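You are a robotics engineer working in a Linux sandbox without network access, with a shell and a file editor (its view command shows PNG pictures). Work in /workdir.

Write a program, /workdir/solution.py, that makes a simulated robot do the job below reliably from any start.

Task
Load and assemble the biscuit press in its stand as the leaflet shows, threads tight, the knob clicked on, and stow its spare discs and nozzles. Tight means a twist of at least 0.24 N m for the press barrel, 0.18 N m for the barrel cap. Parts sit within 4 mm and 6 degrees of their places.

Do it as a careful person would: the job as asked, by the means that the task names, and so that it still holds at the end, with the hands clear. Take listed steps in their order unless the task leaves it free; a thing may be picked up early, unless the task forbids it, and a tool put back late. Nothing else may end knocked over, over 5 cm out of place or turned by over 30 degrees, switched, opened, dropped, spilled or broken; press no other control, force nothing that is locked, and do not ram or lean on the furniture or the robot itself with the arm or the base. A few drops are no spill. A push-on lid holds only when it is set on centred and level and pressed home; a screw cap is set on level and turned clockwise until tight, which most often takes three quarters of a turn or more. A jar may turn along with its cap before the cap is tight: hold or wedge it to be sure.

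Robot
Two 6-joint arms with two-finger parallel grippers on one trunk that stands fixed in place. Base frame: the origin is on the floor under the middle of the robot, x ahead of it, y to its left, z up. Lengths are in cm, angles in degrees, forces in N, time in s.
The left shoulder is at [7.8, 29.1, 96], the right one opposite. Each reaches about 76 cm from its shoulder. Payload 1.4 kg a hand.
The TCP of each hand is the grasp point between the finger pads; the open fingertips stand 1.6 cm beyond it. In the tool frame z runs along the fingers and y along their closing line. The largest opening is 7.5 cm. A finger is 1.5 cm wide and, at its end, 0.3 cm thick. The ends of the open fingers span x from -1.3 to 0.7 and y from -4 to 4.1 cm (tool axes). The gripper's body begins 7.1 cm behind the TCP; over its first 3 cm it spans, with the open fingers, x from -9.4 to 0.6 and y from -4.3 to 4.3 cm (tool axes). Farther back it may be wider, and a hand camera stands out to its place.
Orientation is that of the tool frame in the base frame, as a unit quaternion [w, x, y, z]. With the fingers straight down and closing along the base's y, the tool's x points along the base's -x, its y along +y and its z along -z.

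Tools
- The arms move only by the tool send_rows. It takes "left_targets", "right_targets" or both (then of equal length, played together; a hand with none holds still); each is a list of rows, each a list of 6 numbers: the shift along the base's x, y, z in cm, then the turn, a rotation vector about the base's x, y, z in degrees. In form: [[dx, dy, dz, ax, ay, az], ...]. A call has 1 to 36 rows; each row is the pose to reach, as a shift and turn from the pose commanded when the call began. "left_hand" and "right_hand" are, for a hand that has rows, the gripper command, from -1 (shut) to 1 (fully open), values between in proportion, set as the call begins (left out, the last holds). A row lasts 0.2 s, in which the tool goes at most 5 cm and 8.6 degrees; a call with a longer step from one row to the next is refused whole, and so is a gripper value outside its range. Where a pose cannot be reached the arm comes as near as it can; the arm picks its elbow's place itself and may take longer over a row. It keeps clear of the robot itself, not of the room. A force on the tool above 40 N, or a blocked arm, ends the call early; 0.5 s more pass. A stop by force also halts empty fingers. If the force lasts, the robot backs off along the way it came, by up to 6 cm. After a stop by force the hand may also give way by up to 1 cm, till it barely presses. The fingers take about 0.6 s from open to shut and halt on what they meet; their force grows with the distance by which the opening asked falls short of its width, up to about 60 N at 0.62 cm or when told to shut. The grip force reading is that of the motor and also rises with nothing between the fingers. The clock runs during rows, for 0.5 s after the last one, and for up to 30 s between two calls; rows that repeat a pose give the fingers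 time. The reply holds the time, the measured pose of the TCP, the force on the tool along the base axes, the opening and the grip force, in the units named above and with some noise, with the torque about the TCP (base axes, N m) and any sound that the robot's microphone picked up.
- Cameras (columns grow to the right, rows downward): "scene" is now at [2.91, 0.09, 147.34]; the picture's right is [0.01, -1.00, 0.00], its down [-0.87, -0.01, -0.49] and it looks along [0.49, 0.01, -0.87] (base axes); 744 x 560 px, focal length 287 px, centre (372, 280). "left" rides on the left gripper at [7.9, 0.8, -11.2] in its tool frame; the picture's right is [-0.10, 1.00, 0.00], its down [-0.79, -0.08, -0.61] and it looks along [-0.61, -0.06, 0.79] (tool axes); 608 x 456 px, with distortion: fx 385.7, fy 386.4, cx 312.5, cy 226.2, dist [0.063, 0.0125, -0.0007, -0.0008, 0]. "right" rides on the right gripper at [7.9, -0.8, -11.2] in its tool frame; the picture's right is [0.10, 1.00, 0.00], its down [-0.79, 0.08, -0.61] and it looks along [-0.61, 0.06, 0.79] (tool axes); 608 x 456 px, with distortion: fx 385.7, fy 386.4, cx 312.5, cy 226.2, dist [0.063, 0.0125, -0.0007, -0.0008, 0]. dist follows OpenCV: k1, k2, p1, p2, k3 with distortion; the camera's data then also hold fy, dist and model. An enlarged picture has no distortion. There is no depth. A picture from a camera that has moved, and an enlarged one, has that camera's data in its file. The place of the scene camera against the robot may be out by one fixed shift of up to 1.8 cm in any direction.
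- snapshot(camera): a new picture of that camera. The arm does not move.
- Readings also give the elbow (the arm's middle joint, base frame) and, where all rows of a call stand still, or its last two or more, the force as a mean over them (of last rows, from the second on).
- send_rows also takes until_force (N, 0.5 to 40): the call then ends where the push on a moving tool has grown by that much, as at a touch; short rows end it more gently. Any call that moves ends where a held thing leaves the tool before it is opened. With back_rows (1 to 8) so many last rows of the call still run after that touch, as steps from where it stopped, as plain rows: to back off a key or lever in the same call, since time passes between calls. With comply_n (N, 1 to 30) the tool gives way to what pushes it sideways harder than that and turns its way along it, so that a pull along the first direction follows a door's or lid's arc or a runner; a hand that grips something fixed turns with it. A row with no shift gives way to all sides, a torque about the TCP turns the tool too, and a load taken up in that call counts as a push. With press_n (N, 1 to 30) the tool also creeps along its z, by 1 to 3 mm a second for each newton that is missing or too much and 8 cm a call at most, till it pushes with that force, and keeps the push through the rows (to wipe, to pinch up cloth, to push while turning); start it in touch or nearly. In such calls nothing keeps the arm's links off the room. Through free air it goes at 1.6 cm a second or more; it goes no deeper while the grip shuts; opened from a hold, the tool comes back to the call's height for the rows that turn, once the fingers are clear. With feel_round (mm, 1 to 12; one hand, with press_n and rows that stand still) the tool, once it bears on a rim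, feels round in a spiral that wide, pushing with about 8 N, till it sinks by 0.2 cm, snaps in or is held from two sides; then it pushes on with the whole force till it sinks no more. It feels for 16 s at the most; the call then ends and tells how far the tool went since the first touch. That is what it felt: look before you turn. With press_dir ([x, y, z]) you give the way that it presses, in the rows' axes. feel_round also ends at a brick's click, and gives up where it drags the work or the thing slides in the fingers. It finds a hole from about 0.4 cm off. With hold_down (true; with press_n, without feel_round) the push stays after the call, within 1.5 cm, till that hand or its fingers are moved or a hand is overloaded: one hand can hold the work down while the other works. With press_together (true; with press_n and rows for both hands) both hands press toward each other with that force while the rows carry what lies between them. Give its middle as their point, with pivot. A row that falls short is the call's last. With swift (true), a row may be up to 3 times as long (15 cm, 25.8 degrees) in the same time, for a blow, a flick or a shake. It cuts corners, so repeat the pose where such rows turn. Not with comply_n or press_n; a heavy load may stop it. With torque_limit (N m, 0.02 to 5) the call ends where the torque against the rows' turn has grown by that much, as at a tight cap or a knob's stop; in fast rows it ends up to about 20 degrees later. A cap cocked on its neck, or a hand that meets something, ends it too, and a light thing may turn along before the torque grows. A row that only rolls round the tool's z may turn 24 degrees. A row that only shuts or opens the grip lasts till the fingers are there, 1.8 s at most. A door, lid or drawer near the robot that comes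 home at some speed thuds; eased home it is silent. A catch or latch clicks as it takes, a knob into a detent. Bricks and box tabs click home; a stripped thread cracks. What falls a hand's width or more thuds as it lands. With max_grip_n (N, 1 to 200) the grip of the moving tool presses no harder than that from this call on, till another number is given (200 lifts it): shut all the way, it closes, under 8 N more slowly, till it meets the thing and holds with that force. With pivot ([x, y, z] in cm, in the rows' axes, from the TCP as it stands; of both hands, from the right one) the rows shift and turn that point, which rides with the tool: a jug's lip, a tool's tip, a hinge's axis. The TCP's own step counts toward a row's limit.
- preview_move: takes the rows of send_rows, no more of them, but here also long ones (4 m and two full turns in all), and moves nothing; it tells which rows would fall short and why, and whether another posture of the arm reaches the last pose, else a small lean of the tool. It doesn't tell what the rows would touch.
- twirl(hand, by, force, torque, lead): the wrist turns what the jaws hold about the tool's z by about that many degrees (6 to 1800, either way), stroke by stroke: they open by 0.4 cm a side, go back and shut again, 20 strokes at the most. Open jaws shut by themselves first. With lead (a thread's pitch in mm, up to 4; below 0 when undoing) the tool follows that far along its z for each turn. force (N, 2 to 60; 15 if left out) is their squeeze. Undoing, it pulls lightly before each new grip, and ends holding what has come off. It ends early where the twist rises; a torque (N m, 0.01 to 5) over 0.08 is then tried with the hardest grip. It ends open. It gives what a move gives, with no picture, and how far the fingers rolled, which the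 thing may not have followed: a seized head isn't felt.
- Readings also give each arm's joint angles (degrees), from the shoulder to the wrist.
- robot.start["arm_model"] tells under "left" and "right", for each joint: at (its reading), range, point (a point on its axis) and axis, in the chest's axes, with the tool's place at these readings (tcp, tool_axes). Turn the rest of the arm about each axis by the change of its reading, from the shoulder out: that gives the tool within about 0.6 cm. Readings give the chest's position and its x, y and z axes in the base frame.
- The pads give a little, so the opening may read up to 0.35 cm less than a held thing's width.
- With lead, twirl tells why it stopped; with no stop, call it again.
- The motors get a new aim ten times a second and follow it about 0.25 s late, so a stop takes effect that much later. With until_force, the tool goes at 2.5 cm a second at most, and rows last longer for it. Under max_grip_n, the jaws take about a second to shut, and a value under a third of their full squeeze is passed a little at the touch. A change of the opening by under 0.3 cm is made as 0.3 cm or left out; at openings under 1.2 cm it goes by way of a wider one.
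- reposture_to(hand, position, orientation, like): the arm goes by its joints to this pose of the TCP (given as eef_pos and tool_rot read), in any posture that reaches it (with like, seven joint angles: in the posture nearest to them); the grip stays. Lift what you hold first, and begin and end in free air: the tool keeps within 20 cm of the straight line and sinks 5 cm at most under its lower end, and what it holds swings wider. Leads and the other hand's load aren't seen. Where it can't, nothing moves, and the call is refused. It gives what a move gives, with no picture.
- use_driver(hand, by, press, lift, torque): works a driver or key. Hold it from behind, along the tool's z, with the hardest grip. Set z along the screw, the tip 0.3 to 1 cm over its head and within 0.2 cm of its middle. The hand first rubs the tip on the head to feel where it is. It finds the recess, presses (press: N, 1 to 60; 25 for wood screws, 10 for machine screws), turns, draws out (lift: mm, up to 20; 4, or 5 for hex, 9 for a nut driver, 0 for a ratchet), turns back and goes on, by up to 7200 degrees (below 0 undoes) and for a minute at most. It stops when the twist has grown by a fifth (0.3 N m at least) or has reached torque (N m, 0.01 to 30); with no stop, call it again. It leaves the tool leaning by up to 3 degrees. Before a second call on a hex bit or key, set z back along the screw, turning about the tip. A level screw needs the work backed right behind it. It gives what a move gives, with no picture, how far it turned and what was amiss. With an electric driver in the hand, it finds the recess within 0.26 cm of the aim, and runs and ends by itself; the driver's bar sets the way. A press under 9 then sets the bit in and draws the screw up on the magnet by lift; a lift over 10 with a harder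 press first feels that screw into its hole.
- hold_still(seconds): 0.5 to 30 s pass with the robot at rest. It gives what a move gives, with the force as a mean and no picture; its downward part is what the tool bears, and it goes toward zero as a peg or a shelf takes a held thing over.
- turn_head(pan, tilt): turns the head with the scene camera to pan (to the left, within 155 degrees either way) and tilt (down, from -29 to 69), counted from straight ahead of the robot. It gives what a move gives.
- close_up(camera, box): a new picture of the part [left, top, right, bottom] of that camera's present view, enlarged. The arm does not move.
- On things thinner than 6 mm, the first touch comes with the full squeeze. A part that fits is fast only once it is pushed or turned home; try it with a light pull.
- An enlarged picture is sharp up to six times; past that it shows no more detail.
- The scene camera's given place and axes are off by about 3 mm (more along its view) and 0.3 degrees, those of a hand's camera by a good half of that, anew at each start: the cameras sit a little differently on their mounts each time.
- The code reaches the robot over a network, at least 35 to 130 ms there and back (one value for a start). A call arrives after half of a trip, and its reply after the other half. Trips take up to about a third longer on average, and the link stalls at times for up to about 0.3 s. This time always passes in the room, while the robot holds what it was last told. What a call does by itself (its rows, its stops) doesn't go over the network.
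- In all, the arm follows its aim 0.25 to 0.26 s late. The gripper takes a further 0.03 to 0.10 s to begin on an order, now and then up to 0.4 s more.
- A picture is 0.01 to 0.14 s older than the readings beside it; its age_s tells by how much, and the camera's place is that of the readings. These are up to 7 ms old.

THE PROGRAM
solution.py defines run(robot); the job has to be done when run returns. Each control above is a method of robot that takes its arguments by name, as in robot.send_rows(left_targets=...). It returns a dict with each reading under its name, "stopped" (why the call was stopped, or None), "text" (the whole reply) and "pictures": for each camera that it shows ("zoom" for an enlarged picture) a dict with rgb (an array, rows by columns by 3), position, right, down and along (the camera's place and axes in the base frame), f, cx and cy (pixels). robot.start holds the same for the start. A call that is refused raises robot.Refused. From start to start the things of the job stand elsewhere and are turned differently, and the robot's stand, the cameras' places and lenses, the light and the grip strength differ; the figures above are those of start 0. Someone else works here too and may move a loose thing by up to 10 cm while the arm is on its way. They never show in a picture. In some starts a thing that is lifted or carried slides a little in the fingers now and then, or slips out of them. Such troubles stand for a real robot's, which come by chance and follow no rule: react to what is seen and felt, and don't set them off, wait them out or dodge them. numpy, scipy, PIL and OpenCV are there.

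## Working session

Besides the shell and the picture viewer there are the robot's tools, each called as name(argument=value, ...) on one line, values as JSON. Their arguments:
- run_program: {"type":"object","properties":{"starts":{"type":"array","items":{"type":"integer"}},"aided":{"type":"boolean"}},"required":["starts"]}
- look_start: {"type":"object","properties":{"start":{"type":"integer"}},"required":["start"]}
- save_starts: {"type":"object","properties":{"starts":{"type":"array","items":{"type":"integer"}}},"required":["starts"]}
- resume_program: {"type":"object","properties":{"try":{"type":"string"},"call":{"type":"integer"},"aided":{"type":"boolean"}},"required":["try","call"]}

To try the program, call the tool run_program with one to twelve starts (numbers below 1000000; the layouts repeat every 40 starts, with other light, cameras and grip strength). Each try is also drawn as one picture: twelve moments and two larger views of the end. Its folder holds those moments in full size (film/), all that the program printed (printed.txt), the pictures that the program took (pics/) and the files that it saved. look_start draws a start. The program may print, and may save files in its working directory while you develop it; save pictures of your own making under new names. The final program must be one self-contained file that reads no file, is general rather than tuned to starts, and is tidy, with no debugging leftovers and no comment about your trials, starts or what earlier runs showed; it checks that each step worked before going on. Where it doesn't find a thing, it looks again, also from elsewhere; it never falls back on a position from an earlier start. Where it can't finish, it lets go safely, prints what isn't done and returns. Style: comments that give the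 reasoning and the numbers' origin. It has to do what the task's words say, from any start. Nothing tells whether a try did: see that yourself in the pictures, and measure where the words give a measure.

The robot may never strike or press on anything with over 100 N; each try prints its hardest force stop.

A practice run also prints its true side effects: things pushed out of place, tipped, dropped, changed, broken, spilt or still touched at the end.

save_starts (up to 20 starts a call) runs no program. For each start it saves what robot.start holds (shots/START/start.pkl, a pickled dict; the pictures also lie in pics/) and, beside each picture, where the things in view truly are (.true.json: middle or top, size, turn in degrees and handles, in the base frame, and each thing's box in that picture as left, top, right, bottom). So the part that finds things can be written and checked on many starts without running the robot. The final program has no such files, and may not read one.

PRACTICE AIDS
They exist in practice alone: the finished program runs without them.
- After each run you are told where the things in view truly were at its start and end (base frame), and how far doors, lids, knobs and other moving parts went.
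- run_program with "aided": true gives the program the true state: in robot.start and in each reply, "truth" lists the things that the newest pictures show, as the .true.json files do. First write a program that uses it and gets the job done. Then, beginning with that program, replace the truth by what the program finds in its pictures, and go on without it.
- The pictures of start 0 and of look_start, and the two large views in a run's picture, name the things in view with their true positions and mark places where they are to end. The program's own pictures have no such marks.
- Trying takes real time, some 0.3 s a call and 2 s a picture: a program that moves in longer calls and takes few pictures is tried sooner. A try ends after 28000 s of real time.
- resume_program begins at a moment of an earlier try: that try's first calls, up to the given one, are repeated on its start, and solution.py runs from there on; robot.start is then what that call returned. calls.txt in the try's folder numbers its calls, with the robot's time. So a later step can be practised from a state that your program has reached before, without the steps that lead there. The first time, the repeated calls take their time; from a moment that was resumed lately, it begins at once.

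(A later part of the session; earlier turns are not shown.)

```bash
cd /workdir; cat src/c_vision.py src/g_survey.py
```

```text
# ---------------------------------------------------------------------------
# Vision. A part's model is projected into a picture and moved until its edges
# lie on edges of the picture that have the right colours on both sides.
# ---------------------------------------------------------------------------

# Hue as (log R/G, log B/G) less that of the table top, which takes out the light's and the
# camera's cast; then the spread toward grey, where glare and shade move it, and across that.
GREY = (0.11, 0.03)
HUES = {
    "table": ((0.0, 0.0), 0.05, 0.05),
    "wood": ((0.32, -0.32), 0.145, 0.06),
    "grey": ((0.09, 0.04), 0.07, 0.06),
    "white": ((0.12, 0.01), 0.06, 0.06),
    "glass": ((0.08, 0.04), 0.07, 0.05),
    "steel": ((0.02, 0.0), 0.13, 0.10),
    "teal": ((-0.78, 0.06), 0.33, 0.09),
    "red": ((1.05, -0.1), 0.38, 0.18),
    "dough": ((0.23, -0.5), 0.15, 0.065),
    "yellow": ((0.27, -1.15), 0.35, 0.12),
    "blue": ((-0.26, 0.48), 0.24, 0.11),
}


def camera_pose(shot):
    axes = np.array([shot["right"], shot["down"], shot["along"]]).T
    return pose(shot["position"], Rotation.from_matrix(axes).as_matrix())


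class Picture:
    def __init__(self, shot, table_hue=None, shrink=1):
        self.shot, self.pose = shot, camera_pose(shot)
        self.focal = np.array([shot["f"], shot.get("fy", shot["f"])]) / shrink
        self.centre = np.array([shot["cx"], shot["cy"]]) / shrink - 0.5     # pixel indices count from its middle
        self.dist = np.array(shot.get("dist", np.zeros(5)), float)
        rgb = cv2.resize(np.asarray(shot["rgb"], np.float32), None, fx=1 / shrink, fy=1 / shrink, interpolation=cv2.INTER_AREA)
        self.rgb = cv2.GaussianBlur(rgb, (0, 0), 0.8)
        self.size = np.array(self.rgb.shape[1::-1])
        logs = np.log(self.rgb + 6)
        hue = logs[..., [0, 2]] - logs[..., [1]]
        self.table_hue, table_light = self.balance(hue, logs[..., 1], table_hue)
        self.hue, self.light = hue - self.table_hue, logs[..., 1] - table_light
        self.maps, self.shrunk = {}, {1: self}

    @staticmethod
    def balance(hue, light, guess):
        """Hue and brightness of the table top: the pale green nearest to the guess, or the greenest one."""
        bright = light[::4, ::4] > np.percentile(light[::4, ::4], 90) - 0.8
        hue, light = hue[::4, ::4][bright], light[::4, ::4][bright]
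        if guess is None:
            counts, edges, _ = np.histogram2d(*hue.T, bins=64, range=[(-0.32, 0.32)] * 2)
            counts = cv2.GaussianBlur(counts, (0, 0), 1.5)
            modes = np.argwhere((counts == cv2.dilate(counts, np.ones((5, 5)))) & (counts > 0.06 * counts.max()))
            guess = edges[modes[np.argmin(modes @ (2, 1))]] + 0.005
        for _ in range(4):
            weight = np.exp(-0.5 * ((hue - guess) ** 2).sum(1) / 0.025 ** 2) + 1e-9
            guess = weight @ hue / weight.sum()
        return guess.astype(np.float32), float(weight @ light / weight.sum())

    def coarse(self, body):
        """This picture shrunk until the body is some 50 pixels across, for searching."""
        radius = np.ptp(body.corners, axis=0).max() / 2 * self.focal[0] / norm(body.pose[:3, 3] - self.pose[:3, 3])
        shrink = 4 if radius > 110 else 2 if radius > 45 else 1
        if shrink not in self.shrunk:
            self.shrunk[shrink] = Picture(self.shot, self.table_hue, shrink)
        self.shrunk[shrink].pose = self.pose
        return self.shrunk[shrink]

    def likeness(self, material):
        """How well each pixel's colour suits a material, from 0 to 1."""
        if material not in self.maps:
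            if material == "black":
                like = np.clip((-0.3 - self.light) / 0.3, 0, 1) * (norm(self.hue - (0.17, 0.07), axis=2) < 0.3)
            elif material == "mirror":      # polished steel takes on any colour that is near it
                like = 0.6 + 0.4 * self.likeness("steel")
            elif material == "plastic":     # white, or dark grey in the hand's shadow
                like = np.maximum(self.likeness("white"), 0.6 * np.clip((-0.45 - self.light) / 0.3, 0, 1) * (norm(self.hue - GREY, axis=2) < 0.25))
            elif material == "hollow":      # the inside of a nozzle is dark, unless light comes in from below
                like = 0.7 + 0.3 * self.likeness("black")
            elif material == "thread":      # white ridges on clear plastic: lighter than all that is near them
                lighter = cv2.GaussianBlur(self.light, (0, 0), 1) - cv2.GaussianBlur(self.light, (0, 0), 9)
                like = np.clip(lighter / 0.1, 0, 1) * (norm(self.hue - HUES["white"][0], axis=2) < 0.15)
            else:
                mean, along, across = HUES[material]
                a = unit(np.subtract(mean, GREY))
                off = (self.hue - np.float32(mean)) @ np.float32([a / along, [a[1] / across, -a[0] / across]]).T
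                like = np.exp(-(off ** 2).sum(2) ** 2 / 16)
                if norm(mean) < 0.2:        # as neutral as the black fingers, but far brighter
                    like *= np.clip((self.light + (1.3 if material == "steel" else 0.9)) / 0.3, 0, 1)
                else:                       # deep shade has no hue to go by
                    like = np.maximum(like, 0.5 * np.clip((-1.1 - self.light) / 0.4, 0, 1))
                if material == "white":
                    like *= np.clip(0.7 + self.light * 1.2, 0.7, 1)
            self.maps[material] = like.astype(np.float32)
        return self.maps[material]

    def project(self, points):
        """Pixels of points given in the camera's frame."""
        x, y = (points[..., :2] / np.maximum(points[..., 2:], 0.5)).T
        k1, k2, p1, p2, k3 = self.dist
        r2 = np.minimum(x * x + y * y, 2)
        scale = 1 + r2 * (k1 + r2 * (k2 + r2 * k3))
        return np.array([x * scale + 2 * p1 * x * y + p2 * (r2 + 2 * x * x),
                         y * scale + 2 * p2 * x * y + p1 * (r2 + 2 * y * y)]).T * self.focal + self.centre

    def pixel(self, points):
        return self.project(apply(inv(self.pose), points))

    def rays(self, pixels):
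        """Unit rays through pixels, in the camera's frame."""
        flat = (np.array(pixels, float).reshape(-1, 1, 2) - self.centre) / self.focal
        flat = cv2.undistortPoints(flat, np.eye(3), self.dist)[:, 0]
        return unit(np.c_[flat, np.ones(len(flat))])

    def at_height(self, pixels, z):
        rays = self.rays(pixels) @ self.pose[:3, :3].T
        return self.pose[:3, 3] + rays * (z - self.pose[2, 3]) / np.minimum(rays[:, 2:], -0.05)


def sample(image, pixels):
    pixels = np.ascontiguousarray(pixels, np.float32)
    return cv2.remap(image, pixels, None, cv2.INTER_LINEAR, borderMode=cv2.BORDER_REPLICATE)


def spread(shift, turn):
    """A pose's covariance from standard deviations of its shift (cm) and turn (degrees)."""
    return np.diag(np.r_[np.ones(3) * shift, np.ones(3) * turn] ** 2)


EXACT = spread(1e-3, 1e-3)


class Body:
    """A shape at a pose. A held one rides with the camera, so the camera's error does not move it."""

    def __init__(self, solids, T, held=False):
        self.solids, self.pose, self.held = solids, T, held
        self.corners = np.vstack([solid.corners for solid in solids])


def cast(placed, rays):
    """For rays from the camera and (solids, pose in the camera's frame) pairs:
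    the distance, the pair's index, the material and the normal of the nearest hit."""
    depth, owner = np.full(len(rays), np.inf), np.full(len(rays), -1)
    material, normal = np.full(len(rays), "", "U8"), np.zeros((len(rays), 3))
    for index, (solids, T) in enumerate(placed):
        eye, local = inv(T)[:3, 3], rays @ T[:3, :3]
        for solid in solids:
            to_middle = solid.middle - eye
            near = np.flatnonzero(to_middle @ to_middle - (local @ to_middle) ** 2 < solid.radius ** 2)
            if len(near):
                distance, facing = solid.hit(eye, local[near])
                wins = distance < depth[near]
                near = near[wins]
                depth[near], owner[near], material[near] = distance[wins], index, solid.material
                normal[near] = facing[wins] @ T[:3, :3].T
    return depth, owner, material, normal


class Outline:
    """The visible edge points of the first placed body, with the material on either side of each."""

    def __init__(self, picture, placed, most=600):
        solids, T = placed[0]
        spacing = max(4 * norm(T[:3, 3]) / picture.focal[0], 0.12)
        points, tangents, smooth = edge_samples(solids, inv(T)[:3, 3], spacing)
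        points, tangents = apply(T, points), tangents @ T[:3, :3].T
        pixels = picture.project(points)
        keep = (points[:, 2] > 3) & (pixels > 5).all(1) & (pixels < picture.size - 6).all(1)
        self.framed = keep.mean()
        points, tangents, smooth, pixels = points[keep], tangents[keep], smooth[keep], pixels[keep]
        across = unit(np.cross(points, tangents))
        normals = unit(picture.project(points + 0.01 * across) - pixels)
        along = unit(picture.project(points + 0.01 * tangents) - pixels)
        normals = unit(normals - along * (normals * along).sum(1, keepdims=True))

        # One ray to each point tells whether it is in sight; one to either side what borders on it.
        reach, offset = norm(points, axis=1), 1.6 / picture.focal[0]
        rays = unit(np.vstack([unit(points) + side * offset * across for side in (-1, 1, 0)]))
        depth, owner, material, facing = (a.reshape(3, len(points), *a.shape[1:]) for a in cast(placed, rays))
        in_sight = depth[2] > reach - 0.08
        covered = (depth[:2] < reach - np.where(owner[:2] == 0, np.where(smooth, 2.0, 0.8), 0.15)).any(0)
        own = (owner[:2] == 0) & (depth[:2] < reach + 0.8)
        crease = ((facing[0] * facing[1]).sum(1) < 0.7) | ~own.all(0) | (material[0] != material[1])
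        keep = np.flatnonzero(in_sight & ~covered & own.any(0) & crease)
        self.length = len(keep) * spacing
        keep = keep[np.linspace(0, len(keep) - 1, min(most, len(keep))).astype(int)]
        self.points, self.pixels, self.normals, self.material = points[keep], pixels[keep], normals[keep], material[:2, keep]
        # A mere change of shading is a weaker clue than a change of colour.
        self.weight = np.where(self.material[0] == self.material[1], 0.4, 1.0)

    def colour_match(self, picture, pixels):
        """How well the colours beside the given places (points x trials x 2) suit each edge point."""
        match = np.ones(pixels.shape[:2], np.float32)
        for first, second in set(zip(*self.material)):
            rows = (self.material[0] == first) & (self.material[1] == second)
            for side, this, other in ((-1, first, second), (1, second, first)):
                beside = pixels[rows] + 2.2 * side * self.normals[rows, None]
                if this and (this, other) != ("glass", "thread"):
                    match[rows] *= 0.15 + 0.85 * sample(picture.likeness(this), beside)
                elif other not in ("mirror", "hollow", "glass"):
                    match[rows] *= 1 - 0.7 * sample(picture.likeness(other), beside)
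        return match

    def contrast(self, picture, pixels):
        """Strength of the picture's edge across the outline at the given places; 1 is a faint edge."""
        n = self.normals[:, None]
        t = n[..., ::-1] * (1, -1)
        step = sum(sample(picture.rgb, pixels + 0.7 * n + k * t) - sample(picture.rgb, pixels - 0.7 * n + k * t)
                   for k in (-1.5, 0, 1.5))
        return norm(step, axis=2) / (0.1 * sample(picture.rgb, pixels).mean(2) + 5)

    def candidates(self, picture, window):
        """Up to three edges of the picture along each point's normal: their offsets and merits."""
        offsets = np.arange(-window, window + 0.1, 0.5)
        pixels = self.pixels[:, None] + offsets[:, None] * self.normals[:, None]
        strength = self.contrast(picture, pixels)
        before, here, after = strength[:, :-2], strength[:, 1:-1], strength[:, 2:]
        merit = ((here > before) & (here >= after)) * here ** 2 / (1 + here ** 2) * self.colour_match(picture, pixels[:, 1:-1])
        exact = offsets[1:-1] + 0.25 * (before - after) / np.minimum(before - 2 * here + after, -1e-6)
        best = np.argsort(-merit, axis=1)[:, :3]
        return np.take_along_axis(exact, best, 1), np.take_along_axis(merit, best, 1)

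    def best_shift(self, picture, radius):
        """The shift of the whole outline (pixels) at which it suits the picture best, and how well."""
        shift = np.zeros(2)
        for span, pitch in ((radius, max(2.5, radius / 20)), (2, 1.0)):
            grid = np.arange(-span, span + 0.1, pitch)
            shifts = shift + np.stack(np.meshgrid(grid, grid), -1).reshape(-1, 2)
            pixels = self.pixels[:, None] + shifts
            strength = self.contrast(picture, pixels) ** 2
            merit = self.weight @ (strength / (1 + strength) * self.colour_match(picture, pixels))
            shift = shifts[np.argmax(merit)]
        return shift, merit.max() / self.weight.sum()


class Fit:
    """The most likely poses of a body and of the camera, given a picture and how sure both were before.
    score: the share of the body's visible outline that the picture bears out; evenness: how the outline's worse half
    compares with that; seen: the outline's length in cm; framed: the share of the body that lies within the picture."""

    def __init__(self, picture, body, covariance, others, camera_covariance=EXACT):
        self.picture, self.body, self.others, self.start = picture, body, others, (picture.pose, body.pose)
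        self.prior = self.information = np.linalg.inv(block_diag(camera_covariance, covariance))
        self.state, self.score, self.evenness, self.seen, self.framed = np.zeros(12), 0.0, 0.0, 0.0, 0.0

    @property
    def camera(self):
        return nudged(self.start[0], self.state[:6])

    @property
    def camera_covariance(self):
        return np.linalg.inv(self.information)[:6, :6]

    @property
    def pose(self):
        return nudged(self.start[1], self.state[6:])

    def placed(self):
        views = inv(self.camera), inv(self.start[0])
        return [(b.solids, views[b.held] @ T) for b, T in [(self.body, self.pose)] + [(b, b.pose) for b in self.others]]

    def jacobian(self, picture, P, directions):
        """Pixels that each point moves along its direction for a unit change of the state."""
        R = self.camera[:3, :3]
        pull = picture.focal[0] / P[:, 2:] * np.c_[directions, -(directions * P[:, :2]).sum(1) / P[:, 2]]
        arms = P, P - apply(inv(self.camera), self.pose[:3, 3])
        camera, body = (np.c_[pull @ R.T, np.radians(np.cross(arm, pull) @ R.T)] for arm in arms)
        return np.c_[-camera, body]

    def slide(self, reach):
        """Slides the whole outline up to reach (cm) across the picture to where it suits best."""
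        picture = self.picture.coarse(self.body)
        outline = Outline(picture, self.placed(), 110)
        if len(outline.points) >= 8:
            shift, self.score = outline.best_shift(picture, reach * picture.focal[0] / outline.points[:, 2].mean())
            J = np.array([self.jacobian(picture, outline.points, np.tile(d, (len(outline.points), 1))).mean(0) for d in np.eye(2)])
            self.state += np.linalg.solve(self.prior + J.T @ J, J.T @ shift - self.prior @ self.state)
        return self

    def refine(self):
        coarse = self.picture.coarse(self.body)
        for picture, window, widths in ((coarse, 8, (4, 3, 2, 1.5)), (coarse, 4, (2, 1.5, 1)),
                                        (self.picture, 6, (3, 2, 1.5, 1)), (self.picture, 3, (1, 0.7, 0.7, 0.6))):
            outline = Outline(picture, self.placed())
            self.score, self.seen, self.framed = 0.0, outline.length, outline.framed
            if len(outline.points) < 8:
                break
            J, change = self.jacobian(picture, outline.points, outline.normals), np.zeros(12)
            offsets, merits = outline.candidates(picture, window)
            for width in widths:
                vote = merits * np.exp(-0.5 * ((offsets - (J @ change)[:, None]) / width) ** 2)
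                share = vote / (vote.sum(1, keepdims=True) + 0.15)
                trust = share.sum(1) * outline.weight / max(width, 1.0) ** 2
                target = (share * offsets).sum(1) / (share.sum(1) + 1e-9)
                self.information = self.prior + J.T @ (J * trust[:, None])
                change = np.linalg.solve(self.information, J.T @ (trust * target) - self.prior @ self.state)
            self.state += change
            support = (merits * (np.abs(offsets - (J @ change)[:, None]) < 1.3)).max(1)
            self.score = support @ outline.weight / outline.weight.sum()
            centred = outline.pixels - outline.pixels.mean(0)
            halves = np.array_split(np.argsort(centred @ np.linalg.svd(centred, full_matrices=False)[2][0]), 2)
            self.evenness = min(np.average(support[half], weights=outline.weight[half]) for half in halves) / (self.score + 1e-6)
        self.score *= np.sqrt(self.colour_share(0))
        return self

    def colour_share(self, index):
        """How well the colours suit the body within its outline (index 0), or bare table around it (index -1)."""
        placed = self.placed()
        pixels = self.picture.project(apply(placed[0][1], self.body.corners))
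        margin = 0.2 * np.ptp(pixels, axis=0) * (index < 0)
        low, high = np.clip([pixels.min(0) - margin, pixels.max(0) + margin], 0, self.picture.size - 1)
        grid = np.stack(np.meshgrid(*np.linspace(low, high, 22).T), -1).reshape(-1, 2)
        _, owner, material, _ = cast(placed, self.picture.rays(grid))
        like = [sample(self.picture.likeness(m or "table"), grid[None, (owner == index) & (material == m)])[0]
                for m in set(material[owner == index]) - {"glass", "thread"}]
        return np.concatenate(like + [np.full(12, 0.6)]).mean()     # a few pixels alone tell little


def track(picture, body, covariance, others, reach, camera_covariance=EXACT, if_moved=None):
    """Fits a body where it is thought to be and, in case it has moved, up to reach (cm) from there.
    The second fit can be caught by a shadow or a print, so it has to be clearly the better one to count."""
    near = Fit(picture, body, covariance, others, camera_covariance).refine()
    far = Fit(picture, body, covariance if if_moved is None else if_moved, others, camera_covariance).slide(reach).refine()
    return far if far.score > (1.4 if body.held else 1.15) * near.score + 0.01 else near

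# ---------------------------------------------------------------------------
# Finding things: the head camera maps the table, the hand cameras look closely.
# ---------------------------------------------------------------------------

FOUND = 0.42            # a fit with a lower score shows something else
GLIMPSED = 0.3          # the same for a find that more looks are to bear out
TRACKED = 0.22          # the same for a fit that begins close to where the thing has to be
USUAL_TABLE = 73.0      # only where the search begins: the stand's apparent size gives the true height


def lying(shift, turn=10.0, lean=0.3):
    """Covariance of a thing on a level top: free to slide and turn, not to rise."""
    return spread((shift, shift, 0.03 + 0.02 * lean), (lean, lean, turn))


def neighbours(picture, body, bodies):
    """Those bodies that may hide this one in the picture or border on it."""
    def cone(b):
        to_middle = apply(b.pose, b.corners.mean(0)) - picture.pose[:3, 3]
        return to_middle, np.degrees(norm(np.ptp(b.corners, axis=0)) / 2 / norm(to_middle))
    direction, width = cone(body)
    return [b for b in bodies if b is not body and (b.held or angle(cone(b)[0], direction) < width + cone(b)[1] + 4)]


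def covered_by(picture, bodies, margin):
    """Mask of the pixels that show these bodies, grown by margin pixels."""
    mask = np.zeros(picture.size[::-1], np.uint8)
    for body in bodies:
        for solid in body.solids:
            corners = apply(inv(picture.pose) @ body.pose, solid.corners)
            if corners[:, 2].max() > 1:
                cv2.fillConvexPoly(mask, cv2.convexHull(picture.project(corners).clip(-3000, 3000).astype(np.int32)), 1)
    return cv2.dilate(mask, np.ones((2 * margin + 1,) * 2, np.uint8)) > 0


def blobs(heat, radius):
    """How much a map stands out at each place as a spot of that radius; wide areas and long lines don't."""
    heat = cv2.GaussianBlur(heat, (0, 0), 0.6 * radius)
    grid = np.stack(np.meshgrid(*map(np.arange, heat.shape[::-1])), -1)
    steps = ring_points(2 * radius, 0, 12)[:6, :2]
    return heat - np.max([sample(heat, grid + step) + sample(heat, grid - step) for step in steps], axis=0) / 2


def colour_spots(picture, part, room, known):
    """Pixels where a spot of a part's colour and size stands out, other than on some known bodies."""
    columns, rows = np.meshgrid(*[np.arange(0, n, 4) for n in picture.size])
    grid = np.stack([columns, rows], -1)
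    ground = picture.at_height(grid, room.table + 0.7 * part.mark).reshape(*rows.shape, 3)
    size = min(part.radius, 7) * picture.focal[0] / 4 / np.median(norm(ground - picture.pose[:3, 3], axis=2))
    heat, table = picture.likeness(part.colour), picture.likeness("table")
    if part.colour == "steel":      # it mirrors the table, so only its edges amid bare table give it away
        heat = heat * np.clip(np.hypot(*np.gradient(picture.light)) * 25 - 0.4, 0, 1) * cv2.blur(table, (int(20 * size) + 1,) * 2)
    if part.colour == "white":      # glare makes the pale table nearly white too
        heat = heat * (1 - table)
    heat = blobs(cv2.blur(heat * ~covered_by(picture, known, 3), (4, 4))[rows, columns], size)
    # What stands right before a leaflet blends with it on the map, hence the 3 cm of grace.
    heat *= (room.look_up(room.backdrop, ground[..., :2] - (3, 0)) > 0) & (room.look_up(room.beyond, ground[..., :2]) < 4)
    for _ in range(3 if part.radius > 5 else 5):
        peak = np.unravel_index(heat.argmax(), heat.shape)
        if heat[peak] < 0.015:
            return
        heat[norm(grid - grid[peak], axis=2) < 4 * 1.5 * size] = 0
        yield grid[peak]


def fits_at(picture, part, pixel, rests, floor, doubt, reach, bodies):
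    """The best few fits of a part near a pixel, in some poses on a floor of the given height, facing any way."""
    trials = []
    for rest in rests:
        spot, slant = picture.at_height(pixel, floor + apply(rest, Z * part.mark)[2])[0], abs(rest[0, 2])
        for yaw in np.arange(0, 360, 15 / slant) if slant > 0.05 else np.arange(0, part.period or 1, 10):
            body = Body(part.solids, upright((*spot[:2], floor), yaw) @ rest)
            trials.append(Fit(picture, body, doubt, neighbours(picture, body, bodies)).slide(reach))
    return [fit.refine() for fit in sorted(trials, key=lambda f: -f.score)[:3] if fit.score > 0.2]


def search(picture, part, room, bodies):
    """Fits of a part as it was laid out, at each spot of its colour where there is room for it."""
    known = [b for b in bodies if b.held or b.colour == part.colour or part.colour in ("steel", "white")]
    doubt, reach = lying(3, 10, 3 if part.name == "barrel" else 0.3), min(0.6 * part.radius, 2.2) + 0.6
    for pixel in colour_spots(picture, part, room, known):
        for fit in fits_at(picture, part, pixel, [part.laid_out], room.table, doubt, reach, bodies):
            foot = np.r_[apply(fit.pose, Z * part.height / 2)[:2], room.table + 0.9]
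            if all(gaps_to(body, foot[None], np.array([0.5])) > 0 for body in room.bodies(part, part.carrier)):
                yield fit


def search_fallen(picture, part, room, bodies, place=None):
    """Fits of a part at any tilt, on the table or on other things: at each spot of its colour, and round a given place."""
    twins = [b for b in room.bodies(part) if b.colour == part.colour and b.name not in ("barrel", "plunger")]
    spots = [(pixel, min(0.6 * part.radius, 2.2) + 0.8) for pixel in colour_spots(picture, part, room, twins + [b for b in bodies if b.held])]
    for pixel, reach in spots + ([] if place is None else [(picture.pixel([place])[0], 4.0)]):
        floors = [room.table + 0.3]
        for body in room.bodies(part):
            top = apply(body.pose, body.corners)[:, 2].max() - 1
            if np.abs(np.subtract(floors, top)).min() > 1.5 and gaps_to(body, picture.at_height(pixel, top + part.mark), np.zeros(1)) < part.mark + 1:
                floors.append(top)
        for floor in floors:
            for fit in fits_at(picture, part, pixel, resting_poses(part) + leaning_poses(part), floor, spread((3, 3, 1), 8), reach, bodies):
                # The cap and the ring have the same outline either way up; the way that explains more edges is the true one.
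                flipped = Fit(picture, Body(part.solids, fit.pose @ part.end_over_end), spread(0.3, 3), fit.others).refine()
                fit = max(fit, flipped, key=lambda f: f.seen * (f.score - 0.3))
                middle = apply(fit.pose, Z * part.height / 2)
                behind = picture.at_height(picture.pixel([middle]), room.table)[0]      # a leaflet's margin looks like a rod
                if all(norm(middle - twin.middle) > 1.5 for twin in twins) and (part.name != "plunger" or room.gaps_to_backdrop(behind) > 2):
                    yield fit


def merit(fit, part):
    """How surely a fit shows a part: borne out from end to end, wholly in view, and amid bare table."""
    in_view = fit.framed ** 2 * min(fit.seen / (2 * np.ptp(fit.body.corners, axis=0).max()), 1)
    doubts = sum(norm(apply(fit.pose, Z * part.height / 2) - place) < 2 for place in part.not_at)
    return 0.7 ** doubts * fit.score * np.sqrt(min(fit.evenness / 0.8, 1)) * in_view * min(0.4 + fit.colour_share(-1), 1)


def chart_table(room, picture, bodies):
    """Marks from an overview where the table is bare, and where it ends at a leaflet or the wall."""
    cells = np.stack(np.meshgrid(*map(np.arange, room.SHAPE), indexing="ij"), -1) * room.CELL + room.CORNER
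    pixels = picture.pixel(np.c_[cells.reshape(-1, 2), np.full(cells[..., 0].size, room.table)]).reshape(cells.shape)
    top = ((norm(picture.hue, axis=2) < 0.1) & (picture.light > -0.7)).astype(np.float32)
    top = cv2.morphologyEx((sample(top, pixels) > 0.5).astype(np.uint8), cv2.MORPH_OPEN, np.ones((3, 5), np.uint8))
    top |= sample(covered_by(picture, bodies, 4).astype(np.float32), pixels) > 0.5
    top = cv2.morphologyEx(top, cv2.MORPH_CLOSE, np.ones((7, 7), np.uint8))
    _, labels, stats, _ = cv2.connectedComponentsWithStats(top)
    top = labels == 1 + stats[1:, cv2.CC_STAT_AREA].argmax()
    in_front = np.maximum.accumulate(top[::-1], axis=0)[::-1] | ~top.any(0)
    outline = cv2.fillConvexPoly(np.ones(room.SHAPE, np.uint8), cv2.convexHull(cv2.findNonZero(top.astype(np.uint8))), 0)
    room.bare, room.beyond = distance_transform_edt(top) * room.CELL, distance_transform_edt(outline) * room.CELL
    room.backdrop = distance_transform_edt(in_front, (0.89, 1)) * room.CELL
```

```bash
cd /workdir; cat src/h_world.py src/d_parts.py
```

```text
class World:
    """What is known of the room, and the looks and free moves that keep it up to date."""

    def __init__(self, robot):
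        self.link, self.parts = Link(robot), make_parts()
        self.arms = [Arm(self.link, name) for name in ("left", "right")]
        self.room, self.stand, self.hues = Room(self.parts), self.parts["stand"], {}

    def picture(self, camera, box=None):
        if box is None:
            shot = self.link.call("snapshot", camera=camera)["pictures"][camera]
        else:
            shot = self.link.call("close_up", camera=camera, box=[float(edge) for edge in box])["pictures"]["zoom"]
        picture = Picture(shot, self.hues.get(camera))
        self.hues.setdefault(camera, picture.table_hue)
        return picture

    # -- the head camera --

    def enlarged(self, centre, half):
        """The head camera's close-up of the table within half (cm, along x and y) of a point."""
        view = self.overview
        corners = view.pixel([(centre[0] + i * half[0], centre[1] + j * half[1], self.room.table) for i in (-1, 1) for j in (-1, 1)])
        size = np.minimum(max(np.ptp(corners, axis=0) / (4, 3)) * np.array([4, 3]), view.size)
        low = np.clip((corners.min(0) + corners.max(0) - size) / 2, 0, view.size - size)
        return self.picture("scene", [*low, *(low + size)])

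    def tiles(self):
        """Close-ups of all that the arms can reach: 15 to 75 cm ahead and some 50 cm to either side."""
        return [self.enlarged((x, y), (21, 31)) for x in (33, 58) for y in (-20, 26)]

    def accept(self, part, fits, needed=FOUND):
        """Takes a part's pose from the best of some fits and returns that fit, if it is good enough."""
        best = max(fits, key=lambda fit: merit(fit, part), default=None)
        if best is None or merit(best, part) < needed:
            part.pose = None
            return None
        part.pose = best.pose
        if part.name == "drying block":
            self.spot_discs(best.picture)
        if part.name == "dough" and part.carrier:
            part.carrier.pose = part.pose @ inv(part.laid_out)
        return best

    def spot(self, pictures, part, others=()):
        """Searches pictures for a part: as it was laid out or, once it has been handled, however it may lie."""
        bodies = self.room.bodies(part) + list(others)
        if part.laid_out is not None:
            return self.accept(part, [fit for picture in pictures for fit in search(picture, part, self.room, bodies)])
        part.carrier = None
        if self.accept(part, [fit for picture in pictures for fit in search_fallen(picture, part, self.room, bodies)]):
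            part.leads.append(part.middle)

    def spot_discs(self, picture):
        """The discs start on the drying block: one flat on its pedestal, two on edge in its slots."""
        rack = self.parts["drying block"]
        places = [pose((*PEDESTAL, 2.2))] + [on_edge(*slot, 1.2) for slot in BLOCK_SLOTS]
        discs = [part for part in self.parts.values() if part.carrier is rack]

        def fits(turn):
            turned_rack = Body(rack.solids, rack.pose @ upright((0, 0, 0), turn))
            return turned_rack.pose, [max((Fit(picture, Body(disc.solids, turned_rack.pose @ place), lying(0.4, 2, 2), [turned_rack])
                                           .slide(0.8).refine() for place in places), key=lambda f: f.score) for disc in discs]

        rack.pose, found = max(fits(0), fits(180), key=lambda option: sum(fit.score for fit in option[1]))
        for disc, fit in zip(discs, found):
            disc.pose = fit.pose if fit.score > TRACKED else None

    def missing(self):
        """The things to search for. The saucer and the discs are found by way of the dough and the drying block."""
        rack = self.parts["drying block"]
        return [part for part in self.parts.values()
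                if part.pose is None and part.name != "saucer" and not (part.carrier is rack and rack.pose is None)]

    def spot_missing(self, pictures, others=()):
        for part in self.missing():
            self.spot(pictures, part, others)

    def survey(self):
        """Finds the table and the parts with the head camera, the arms swung out of its way; then calibrates the arms."""
        room = self.room
        for arm in self.arms:
            arm.reset_aim()
            arm.follow(np.linspace(arm.joints, PARKED, 4)[1:])
        self.link.call("turn_head", pan=0, tilt=58)
        self.overview, room.table = self.picture("scene"), USUAL_TABLE
        chart_table(room, self.overview, [])
        tiles = self.tiles()
        fit = self.spot(tiles, self.stand)
        if not fit:
            raise Failure("the stand is not in sight")
        fit = Fit(fit.picture, self.stand, spread(3, (0.2, 0.2, 3)), []).refine()
        self.stand.pose, room.table = upright(fit.pose[:3, 3], heading(fit.pose[:3, 0])), fit.pose[2, 3]
        self.spot_missing(tiles)
        chart_table(room, self.overview, room.bodies())
        for arm in self.arms:
            self.calibrate(arm)

    def look_round(self):
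        """Checks with the head camera where the loose things are, and searches for those that are gone."""
        for arm in self.arms:
            self.park(arm)
        tiles = self.tiles()
        for part in self.room.bodies():
            if part.pose is None or part.seat is not None or part.name == "saucer" or part.carrier is self.parts["drying block"]:
                continue
            if part.laid_out is None:       # it may lie any way, which takes a close look to tell
                part.leads, part.pose, part.ghost = part.leads + [part.middle], None, Body(part.solids, part.pose)
            elif part.pose[0, 3] > PLATE_EDGE + 7:      # the plate hides what is nearer
                others = self.room.bodies(part)
                self.accept(part, [Fit(tile, part, lying(0.7, 5), neighbours(tile, part, others)).slide(1.0).refine() for tile in tiles])
            elif part.not_at and norm(part.middle - part.not_at[-1]) < 1:
                part.pose = None
        self.spot_missing(tiles)
        if self.stand.pose is None:
            raise Failure("the stand is not in sight")
        self.move_with_stand()

    def seek(self, part):
        """Follows the leads to a fallen part with a hand's camera. Two more looks, from two sides, have to bear out
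        a find; unless they do so clearly, the other leads are followed too and the best find counts."""
        if not part.leads:
            return
        best, found = GLIMPSED * 0.7, None
        while part.leads and best < FOUND:
            place = part.leads.pop(0)
            arm = self.nearer(place)
            for picture in self.views(arm, place, 28, 2):
                picture.pose, bodies = arm.tool() @ arm.mount, [body for body in self.in_view(arm) if body is not part]
                if self.accept(part, list(search_fallen(picture, part, self.room, bodies, place)), GLIMPSED):
                    looks = (self.sight(arm, look, part, spread(0.4, 4), 1.0) for look in self.views(arm, part.middle, 22, 3))
                    merits = [merit(fit, part) for fit in islice(filter(None, looks), 2)]
                    if len(merits) == 2 and np.mean(merits) > best:
                        best, found = np.mean(merits), come_to_rest(part, part.pose, self.room.table)
                        break
                    part.not_at.append(part.middle)
            part.pose = found
        if found is not None:
            part.leads, part.ghost = [], None

    def find_missing(self):
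        """Searches with the hands' cameras: where a lead points, then all over, first where the head camera can't see."""
        places = ((19, 4), (19, 20), (19, 36), (36, 2), (36, 18), (36, 36), (56, 6), (56, 26))
        for (x, y), arm in product(places, self.arms):
            for part in self.parts.values():
                self.seek(part)
            if not self.missing():
                return
            for picture in self.views(arm, np.array([x, -arm.side * y, self.room.table]), 32, 1):
                picture.pose = arm.tool() @ arm.mount
                self.spot_missing([picture], self.in_view(arm)[-1:])
        for part in self.missing():
            if part.period != 360:      # perhaps it has fallen over
                part.laid_out = None

    # -- free moves --

    def balls(self, arm):
        hand = hand_balls(arm.opening)
        return np.vstack([hand, load_balls(arm.load, arm.hold)]) if arm.load else hand

    def go(self, arm, q):
        if np.isnan(q).any():
            raise Failure(f"the {arm.name} arm cannot reach that far")
        for rise in (0, 3, 3):      # a hand that is hemmed in first rises out of that
            if rise:
                arm.line(drawn_up(arm.tool(), rise), 0.8)
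            path = self.room.route(arm, q, self.balls(arm), self.room.bodies())
            if path:
                return arm.follow(path)
        raise Failure(f"there is no clear way for the {arm.name} arm")

    def other(self, arm):
        return self.arms[arm is self.arms[0]]

    def nearer(self, point):
        return min(self.arms, key=lambda arm: norm(arm.base - point))

    def keep_still(self, arm):
        """Leaves an arm at its work, for the other one to steer round."""
        self.room.busy = {arm: arm_balls(arm, arm.joints[None], self.balls(arm))}

    def park(self, arm):
        if arm not in self.room.busy and np.abs(arm.joints - PARKED).max() > 3:
            self.go(arm, PARKED)

    def bring(self, arm, T):
        """Takes a hand to T, the other arm out of the way first."""
        self.park(self.other(arm))
        if norm(step_between(arm.tool(), T)) > 0.1:
            self.go(arm, arm.solve(T))

    # -- the hand cameras --

    def in_view(self, arm):
        """All that a hand's camera may see, its own fingers and their load included."""
        if arm.load:
            arm.load.pose = arm.tool() @ arm.hold
        hands = [Body(finger_solids(each.opening), each.tool(), held=each is arm) for each in (*self.room.busy, arm)]
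        return self.room.bodies() + hands + [arm.load] * bool(arm.load)

    def sight(self, arm, picture, part, covariance, reach):
        """Fits a part that stands in the room, and corrects both its pose and the arm's errors by that.
        Returns the fit, or None if the part is not seen there."""
        expected = arm.camera()
        picture.pose = expected[0]
        fit = track(picture, part, covariance, neighbours(picture, part, self.in_view(arm)), reach, expected[1])
        if fit.score < TRACKED or fit.seen < min(2 * part.radius, 8):
            return None
        arm.learn(expected, fit.camera, fit.camera_covariance)
        picture.pose = arm.tool() @ arm.mount
        part.pose = picture.pose @ inv(fit.camera) @ fit.pose
        return fit

    def sight_stand(self, arm, picture, shift=0.1, reach=1.0):
        found = self.sight(arm, picture, self.stand, spread((shift, shift, 0.01), (0.01, 0.01, 4 * shift)), reach)
        self.move_with_stand()
        return found is not None

    def sight_work(self, arm, part):
        """Takes a look at the stand or, where that is out of view, at a part that sits in it."""
        picture = self.picture(arm.name)
        if not self.sight_stand(arm, picture):
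            before = part.pose
            self.sight(arm, picture, part, spread((0.1, 0.1, 0.3), 0.3), 0.6)
            self.stand.pose = pose((part.pose - before)[:3, 3]) @ self.stand.pose
            self.move_with_stand()

    def move_with_stand(self):
        self.stand.pose = upright((*self.stand.pose[:2, 3], self.room.table), heading(self.stand.pose[:3, 0]))
        for part in self.parts.values():
            if part.seat is not None:
                part.pose = self.stand.pose @ part.seat

    def sight_load(self, arm, picture):
        """Measures how the load sits in the hand. It can slide and pivot between the pads, but hardly across them."""
        picture.pose, axes = arm.tool() @ arm.mount, block_diag(*[arm.tool()[:3, :3]] * 2)
        firm, slid = (axes @ doubt @ axes.T for doubt in (spread((0.15, 0.1, 0.1), (0.7, 1.5, 0.7)), spread((0.6, 0.2, 0.6), (2, 6, 2))))
        part, others = arm.load, neighbours(picture, arm.load, self.in_view(arm))
        shape = Body(squashed_dough(arm.hold[1, :3], arm.opening + 0.08), part.pose, True) if part.name == "dough" else part
        fit = track(picture, shape, firm, others, 1.2, if_moved=slid)
        if fit.score > TRACKED:
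            arm.hold, part.pose = inv(arm.tool()) @ fit.pose, fit.pose
        return fit.score > TRACKED

    def sight_fingers(self, arm, picture):
        """The camera sits some 2 mm from its given place on the hand; the fingers in its picture show how."""
        picture.pose = arm.mount
        fit = Fit(picture, Body(finger_solids(arm.opening), pose()), EXACT, [], arm.mount_doubt).slide(0.6).refine()
        if fit.score > FOUND:
            arm.mount, arm.mount_doubt = fit.camera, fit.camera_covariance + spread(0.02, 0.02)

    def views(self, arm, point, distance, count, slant=25):
        """Takes the hand's camera to so many viewpoints in turn, each from another side and about slant degrees
        from straight above, and yields their pictures of a point."""
        R = (about(2, np.arange(0, 360, 15))[:, None] @ about(1, np.array([-30, -15, 0, 15, 30])) @ DOWN).reshape(-1, 3, 3)
        sights = arm.mount[:3, 3] + distance * unit(np.array([-0.45, 0, 0.9]))      # between the fingers, ahead of their tips
        tools = pose(point - R @ sights, R)
        steep = angle_from_down(R @ unit(sights - arm.mount[:3, 3]))
        costs = self.room.cost(arm, tools, hand_balls(FULL_OPENING), self.room.bodies(), 5) * 3 + ((steep - slant) / (10 + 0.4 * slant)) ** 2
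        costs += np.clip(25 - self.room.open_view(arm, tools, point), 0, None) ** 2 / 40
        for _ in range(count if np.isfinite(costs.min()) else 0):
            best = tools[costs.argmin()]
            costs += [4 * np.exp(-(norm(step_between(best, T)[3:]) / 50) ** 2) for T in tools]
            self.bring(arm, best)
            if not arm.load and arm.opening < FULL_OPENING - 1:
                arm.set_fingers(FULL_OPENING)
            yield self.picture(arm.name)

    def look_out(self, arm, tool, seat, part=None):
        """A pose near tool from which the hand's camera sees the stand around a seat, and the top of a part in it."""
        marks = [apply(self.stand.pose, ring_points(3.4, BOARD + 0.7, 12, seat[:2, 3]))]
        if part:
            marks.append(apply(part.pose, part.corners[part.corners[:, 2] > part.height - 0.05][::2]))
        riders = [(b.solids, inv(arm.tool() @ arm.mount) @ b.pose) for b in self.in_view(arm) if b.held]
        back = unit(tool[:3, 0] * (1, 1, 0))
        shifts = np.array([a * back + b * np.cross(Z, back) for a in (0, -2, -4, 3, 6, 9, 12, 16) for b in (0, -3.5, 3.5)])
        tools = pose(shifts) @ tool
        costs = 0.02 * norm(shifts, axis=1) + 0.02 * self.room.cost(arm, tools, self.balls(arm), self.room.bodies())
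        for k in np.flatnonzero(np.isfinite(costs)):
            view = inv(tools[k] @ arm.mount)
            placed = riders + [(b.solids, view @ b.pose) for b in self.room.bodies() if b.name != "barrel"]
            for points in (apply(view, mark) for mark in marks):
                framed = (np.abs(points[:, :2]) < points[:, 2:] * (0.72, 0.52)).all(1)
                costs[k] -= min((framed & (cast(placed, unit(points))[0] > norm(points, axis=1) - 0.4)).mean(), 0.45)
        return tools[costs.argmin()]

    def calibrate(self, arm):
        """Looks at the stand from two postures, which shows most of what an arm's joint readings miss."""
        seen = 0
        for picture in self.views(arm, self.stand.middle, 30, 6):
            self.sight_fingers(arm, picture)
            seen += self.sight_stand(arm, picture, 0.02, 1.5 if seen else 6)
            if seen == 2:
                return
        if not seen:
            raise Failure(f"the {arm.name} hand's camera does not find the stand")

# ---------------------------------------------------------------------------
# The things of the job. Sizes are measured from enlarged camera pictures. A
# part's z axis points up as it sits in the press; its origin is at its foot.
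# ---------------------------------------------------------------------------

BOARD = 2.2     # the stand's top face, above the table
SOCKET, SLOTS, PEGS = (-5.8, 0), ((2.5, 2.4), (2.5, -2.4)), ((8.3, 2.4), (8.3, -2.4))
PEDESTAL, BLOCK_SLOTS = (-3.8, 0), ((3.5, 2.2), (3.5, -2.2))
DISC_RADIUS = 2.2


def slot_walls(x, y, floor):
    return [wall for side in (-1, 1) for wall in (
        block("wood", (x, y + side * 0.55, floor + 0.8), (5.4, 0.4, 1.6)),
        block("wood", (x + side * 2.465, y, floor + 0.8), (0.47, 0.7, 1.6)))]


def stand_solids():
    hexagon = dict(bore=2.87, at=SOCKET, sides=6, bore_sides=6)
    solids = [block("wood", (0, 0, BOARD - 0.9), (20.96, 9.5, 1.8)),
              turned("wood", BOARD, BOARD + 0.6, 3.52, edges="b", **hexagon),
              turned("grey", BOARD + 0.6, BOARD + 0.62, 3.52, edges="t", **hexagon)]
    for slot, peg in zip(SLOTS, PEGS):
        solids += slot_walls(*slot, BOARD) + [turned("wood", BOARD, BOARD + 0.8, 0.83, at=peg),
                                              turned("wood", BOARD + 0.8, BOARD + 1.17, 0.83, 0.55, at=peg, edges="ft")]
    return solids


def block_solids():
    return [block("wood", (0, 0, 0.6), (14, 8, 1.2)), turned("wood", 1.2, 2.2, 1.3, at=PEDESTAL, edges=""),
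            *slot_walls(*BLOCK_SLOTS[0], 1.2), *slot_walls(*BLOCK_SLOTS[1], 1.2)]


def dough_solids(sides=0):
    return [turned("dough", *section, sides=sides, edges=edges)
            for *section, edges in ((0, 1.2, 1.67, 1.75, "bf"), (1.2, 3.65, 1.75, "f"), (3.65, 4.85, 1.75, 1.67, "ft"))]


def squashed_dough(direction, width):
    """The dough between the pads: even the lightest grip flattens it by a fifth."""
    M, solids = np.eye(3) - (1 - width / 3.5) * np.outer(direction, direction), []
    for solid in dough_solids(24):
        solids.append(hull("dough", solid.corners @ M))
        solids[-1].lines = np.array(solid.lines) @ M
    return solids


def finger_solids(opening):
    """Both fingers and the gripper's body, in the tool frame. A finger is a tapering plate,
    given by z, front edge, back edge and thickness of five sections."""
    sections = ((1.6, 0.68, -0.69, 0.15), (-1.09, 0.57, -2.68, 0.74), (-2.56, 0.72, -3.56, 1.16),
                (-4.52, 0.7, -4.77, 2.01), (-6.2, 0.7, -6.5, 2.4))
    solids = [block("black", (-4.3, 0, -9), (10.4, 18, 5.8))]
    solids[0].lines = []
    for side in (-1, 1):
        corners = np.array([[(x, side * (opening / 2 + 0.04 + y), z) for x, y in ((front, thick), (back, 0), (front, 0), (back, 0.5 * thick))]
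                            for z, front, back, thick in sections])
        for k in range(4):
            solids.append(hull("black", corners[k:k + 2].reshape(-1, 3)))
            # The edges that stand out against the table as the hand's camera sees them.
            solids[-1].lines = [corners[k:k + 2, 0]] * (k < 3) + [corners[k:k + 2, 1]] * (k < 2) + [corners[0, 1:3]] * (k == 0)
    return solids


class Part(Body):
    """colour: the material to search for, and mark: its height on the part.
    grips: heights on the axis that the pads close on, the usual one first; reach: how far the fingertips go past that point.
    width: the opening there; shut: the opening that is asked for, and squeeze: the most force in N to get there.
    period: the turn about z after which the part looks the same (0 if it is round)."""

    def __init__(self, name, solids, colour, mark, grips=(0,), reach=0.0, width=0.0, shut=0.0, squeeze=25, period=0, two_sided=False):
        super().__init__(solids, None)
        self.name, self.colour, self.mark, self.period, self.two_sided = name, colour, mark, period, two_sided
        self.grips, self.grip, self.reach, self.width, self.shut, self.squeeze = grips, grips[0], reach, width, shut, squeeze
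        self.height, self.radius = self.corners[:, 2].max(), norm(self.corners[:, :2], axis=1).max()
        self.laid_out = pose()      # how it lies on the table at the start
        self.carrier = None         # what it lies on, if that is not the table
        self.seat = None            # its pose in the stand's frame, once it is in place
        self.not_at = []            # places where a close look did not find it
        self.leads = []             # places where it may have fallen, still to be looked at
        self.ghost = None           # a body where it may still be, to keep clear of until it is found
        self.done = False           # whether its step of the leaflet is finished

    @property
    def middle(self):
        return apply(self.pose, Z * self.height / 2)

    @property
    def end_over_end(self):
        return pose(Z * self.height, about(0, 180))

    @property
    def tilt(self):
        return angle(self.pose[:3, 2], Z)


def make_parts():
    def disc(colour):
        return Part(f"{colour} disc", [turned(colour, 0, 0.4, DISC_RADIUS - 0.02)], colour, 0.4, [0.2], 0.2, 4.4, two_sided=True)

    def nozzle(name):
        return Part(name, [turned("mirror", 0, 1.29, 1.25), turned("mirror", 1.29, 3.8, 1.25, 0.54, bore=0.44, edges="ft"),
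                           turned("hollow", 3.7, 3.78, 0.44, edges="")], "steel", 2.6, [0.9], 0.55, 2.5)

    parts = [
        Part("stand", stand_solids(), "wood", BOARD, period=360),
        Part("drying block", block_solids(), "wood", 1.2, period=360),
        Part("saucer", [turned("white", 0, 1.1, 2.8, 4.2, bore=2.6, edges="t")], "white", 0.8),
        Part("ring", [turned("teal", 0, 0.4, 2.8, bore=1.8, sides=6), turned("teal", 0.4, 1.6, 2.8, bore=2.3, sides=6)],
             "teal", 1.2, [1.3, 0.8, 0.3], 0.35, 5.6, period=60),
        Part("cap", [turned("teal", 0, 1.2, 2.7, bore=2.27), turned("teal", 1.2, 1.5, 2.7, bore=0.48)], "teal", 1.2, [0.9, 0.4], 0.6, 5.4),
        Part("barrel", [turned("glass", 0.01, 10, 2.2, bore=2.0, edges="f"), turned("teal", 1.3, 2.0, 2.23, bore=2.15, edges="bt"),
                        *(turned("thread", *ends, 2.28, bore=2.16, edges="bt") for ends in ((0, 0.57), (9.5, 9.95)))],
             "teal", 1.65, [8.6, 5, 1.5], 1.0, 4.4),
        # Soft food keeps a dent from about 7 N on. A light grip comes out a newton or two harder than asked,
        # and far harder when the gripper reacts late; so the fingers are also told to stop where it takes about 7 N.
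        Part("dough", dough_solids(), "dough", 3.5, [3.3], 0.8, 3.5, shut=2.7, squeeze=3.5, two_sided=True),
        Part("plunger", [turned("plastic", 0, 0.67, 1.9), turned("mirror", 0.67, 9.07, 0.4, edges="ft"),
                         turned("mirror", 9.07, 9.2, 0.4, 0.28, edges="t")], "white", 0.6, [8, 5.5, 3.5], 1.2, 0.8),
        Part("knob", [turned("plastic", 0, 1.57, 1.08, 1.14, edges="bf"), turned("plastic", 1.57, 2.52, 1.8),
                      turned("plastic", 2.52, 2.72, 1.8, 1.6, edges="ft"), turned("plastic", 2.72, 2.9, 1.6, 1.35, edges="t")],
             "white", 2.5, [2.1, 1.7], 0.8, 3.6),
        disc("red"), disc("blue"), disc("yellow"), nozzle("first nozzle"), nozzle("second nozzle")]
    parts = {part.name: part for part in parts}
    parts["barrel"].laid_out, parts["dough"].laid_out = resting_poses(parts["barrel"])[1], pose(0.4 * Z)
    for name in ("saucer", "red disc", "blue disc", "yellow disc"):     # found by way of the dough and the drying block
        parts[name].laid_out = None
        parts["dough" if name == "saucer" else name].carrier = parts["saucer" if name == "saucer" else "drying block"]
    return parts


def on_edge(x, y, floor):
    """A disc standing in a slot that runs along x."""
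    return pose((x, y + 0.2, floor + DISC_RADIUS), about(0, 90))


def resting_poses(part):
    """The ways a round part can lie on a flat top at the origin: one for each long edge of its profile."""
    radii = part.corners[:, 0] if part.period else norm(part.corners[:, :2], axis=1)
    profile = np.c_[np.r_[radii, -radii], np.tile(part.corners[:, 2], 2)].round(3)
    outline, poses = ConvexHull(profile), []
    lengths = norm(np.diff(profile[outline.simplices], axis=1)[:, 0], axis=1)
    for length, (out, up, offset) in sorted(zip(lengths, outline.equations), key=lambda edge: -edge[0]):
        if out > -1e-6 and length > 0.9 and not (part.two_sided and up > 0.99):
            R = about(1, np.degrees(np.arctan2(out, -up)))
            if all(angle(R[:, 2], T[:3, 2]) > 8 for T in poses):
                poses.append(pose((-R[0, 2] * part.mark, 0, -offset), R))
    return sorted(poses, key=lambda T: -T[2, 2])


def leaning_poses(part):
    """Poses at every tilt, with the lowest point on a flat top at the origin."""
    turns = (about(1, np.arange(20, 91 if part.two_sided else 161, 20))[:, None] @ about(2, np.arange(0, part.period or 1, 30))).reshape(-1, 3, 3)
    return [pose((-R[0, 2] * part.mark, 0, -(part.corners @ R[2]).min()), R) for R in turns]


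def come_to_rest(part, T, table):
    """A measured pose, made exact if it is close to one in which the part rests on the table."""
    for rest in resting_poses(part):
        for sign in (1, -1) if part.two_sided else (1,):
            axis = about(2, heading(T[:3, 2])) @ (abs(rest[0, 2]), 0, sign * rest[2, 2])
            exact = pose(swing(T[:3, 2], axis) @ (-T[:3, 2] * part.height / 2) + apply(T, Z * part.height / 2), swing(T[:3, 2], axis) @ T[:3, :3])
            gap = apply(exact, part.corners)[:, 2].min() - table
            if angle(T[:3, 2], axis) < 7 and abs(gap) < 0.45:
                return lifted(exact, -gap)
    return T
```

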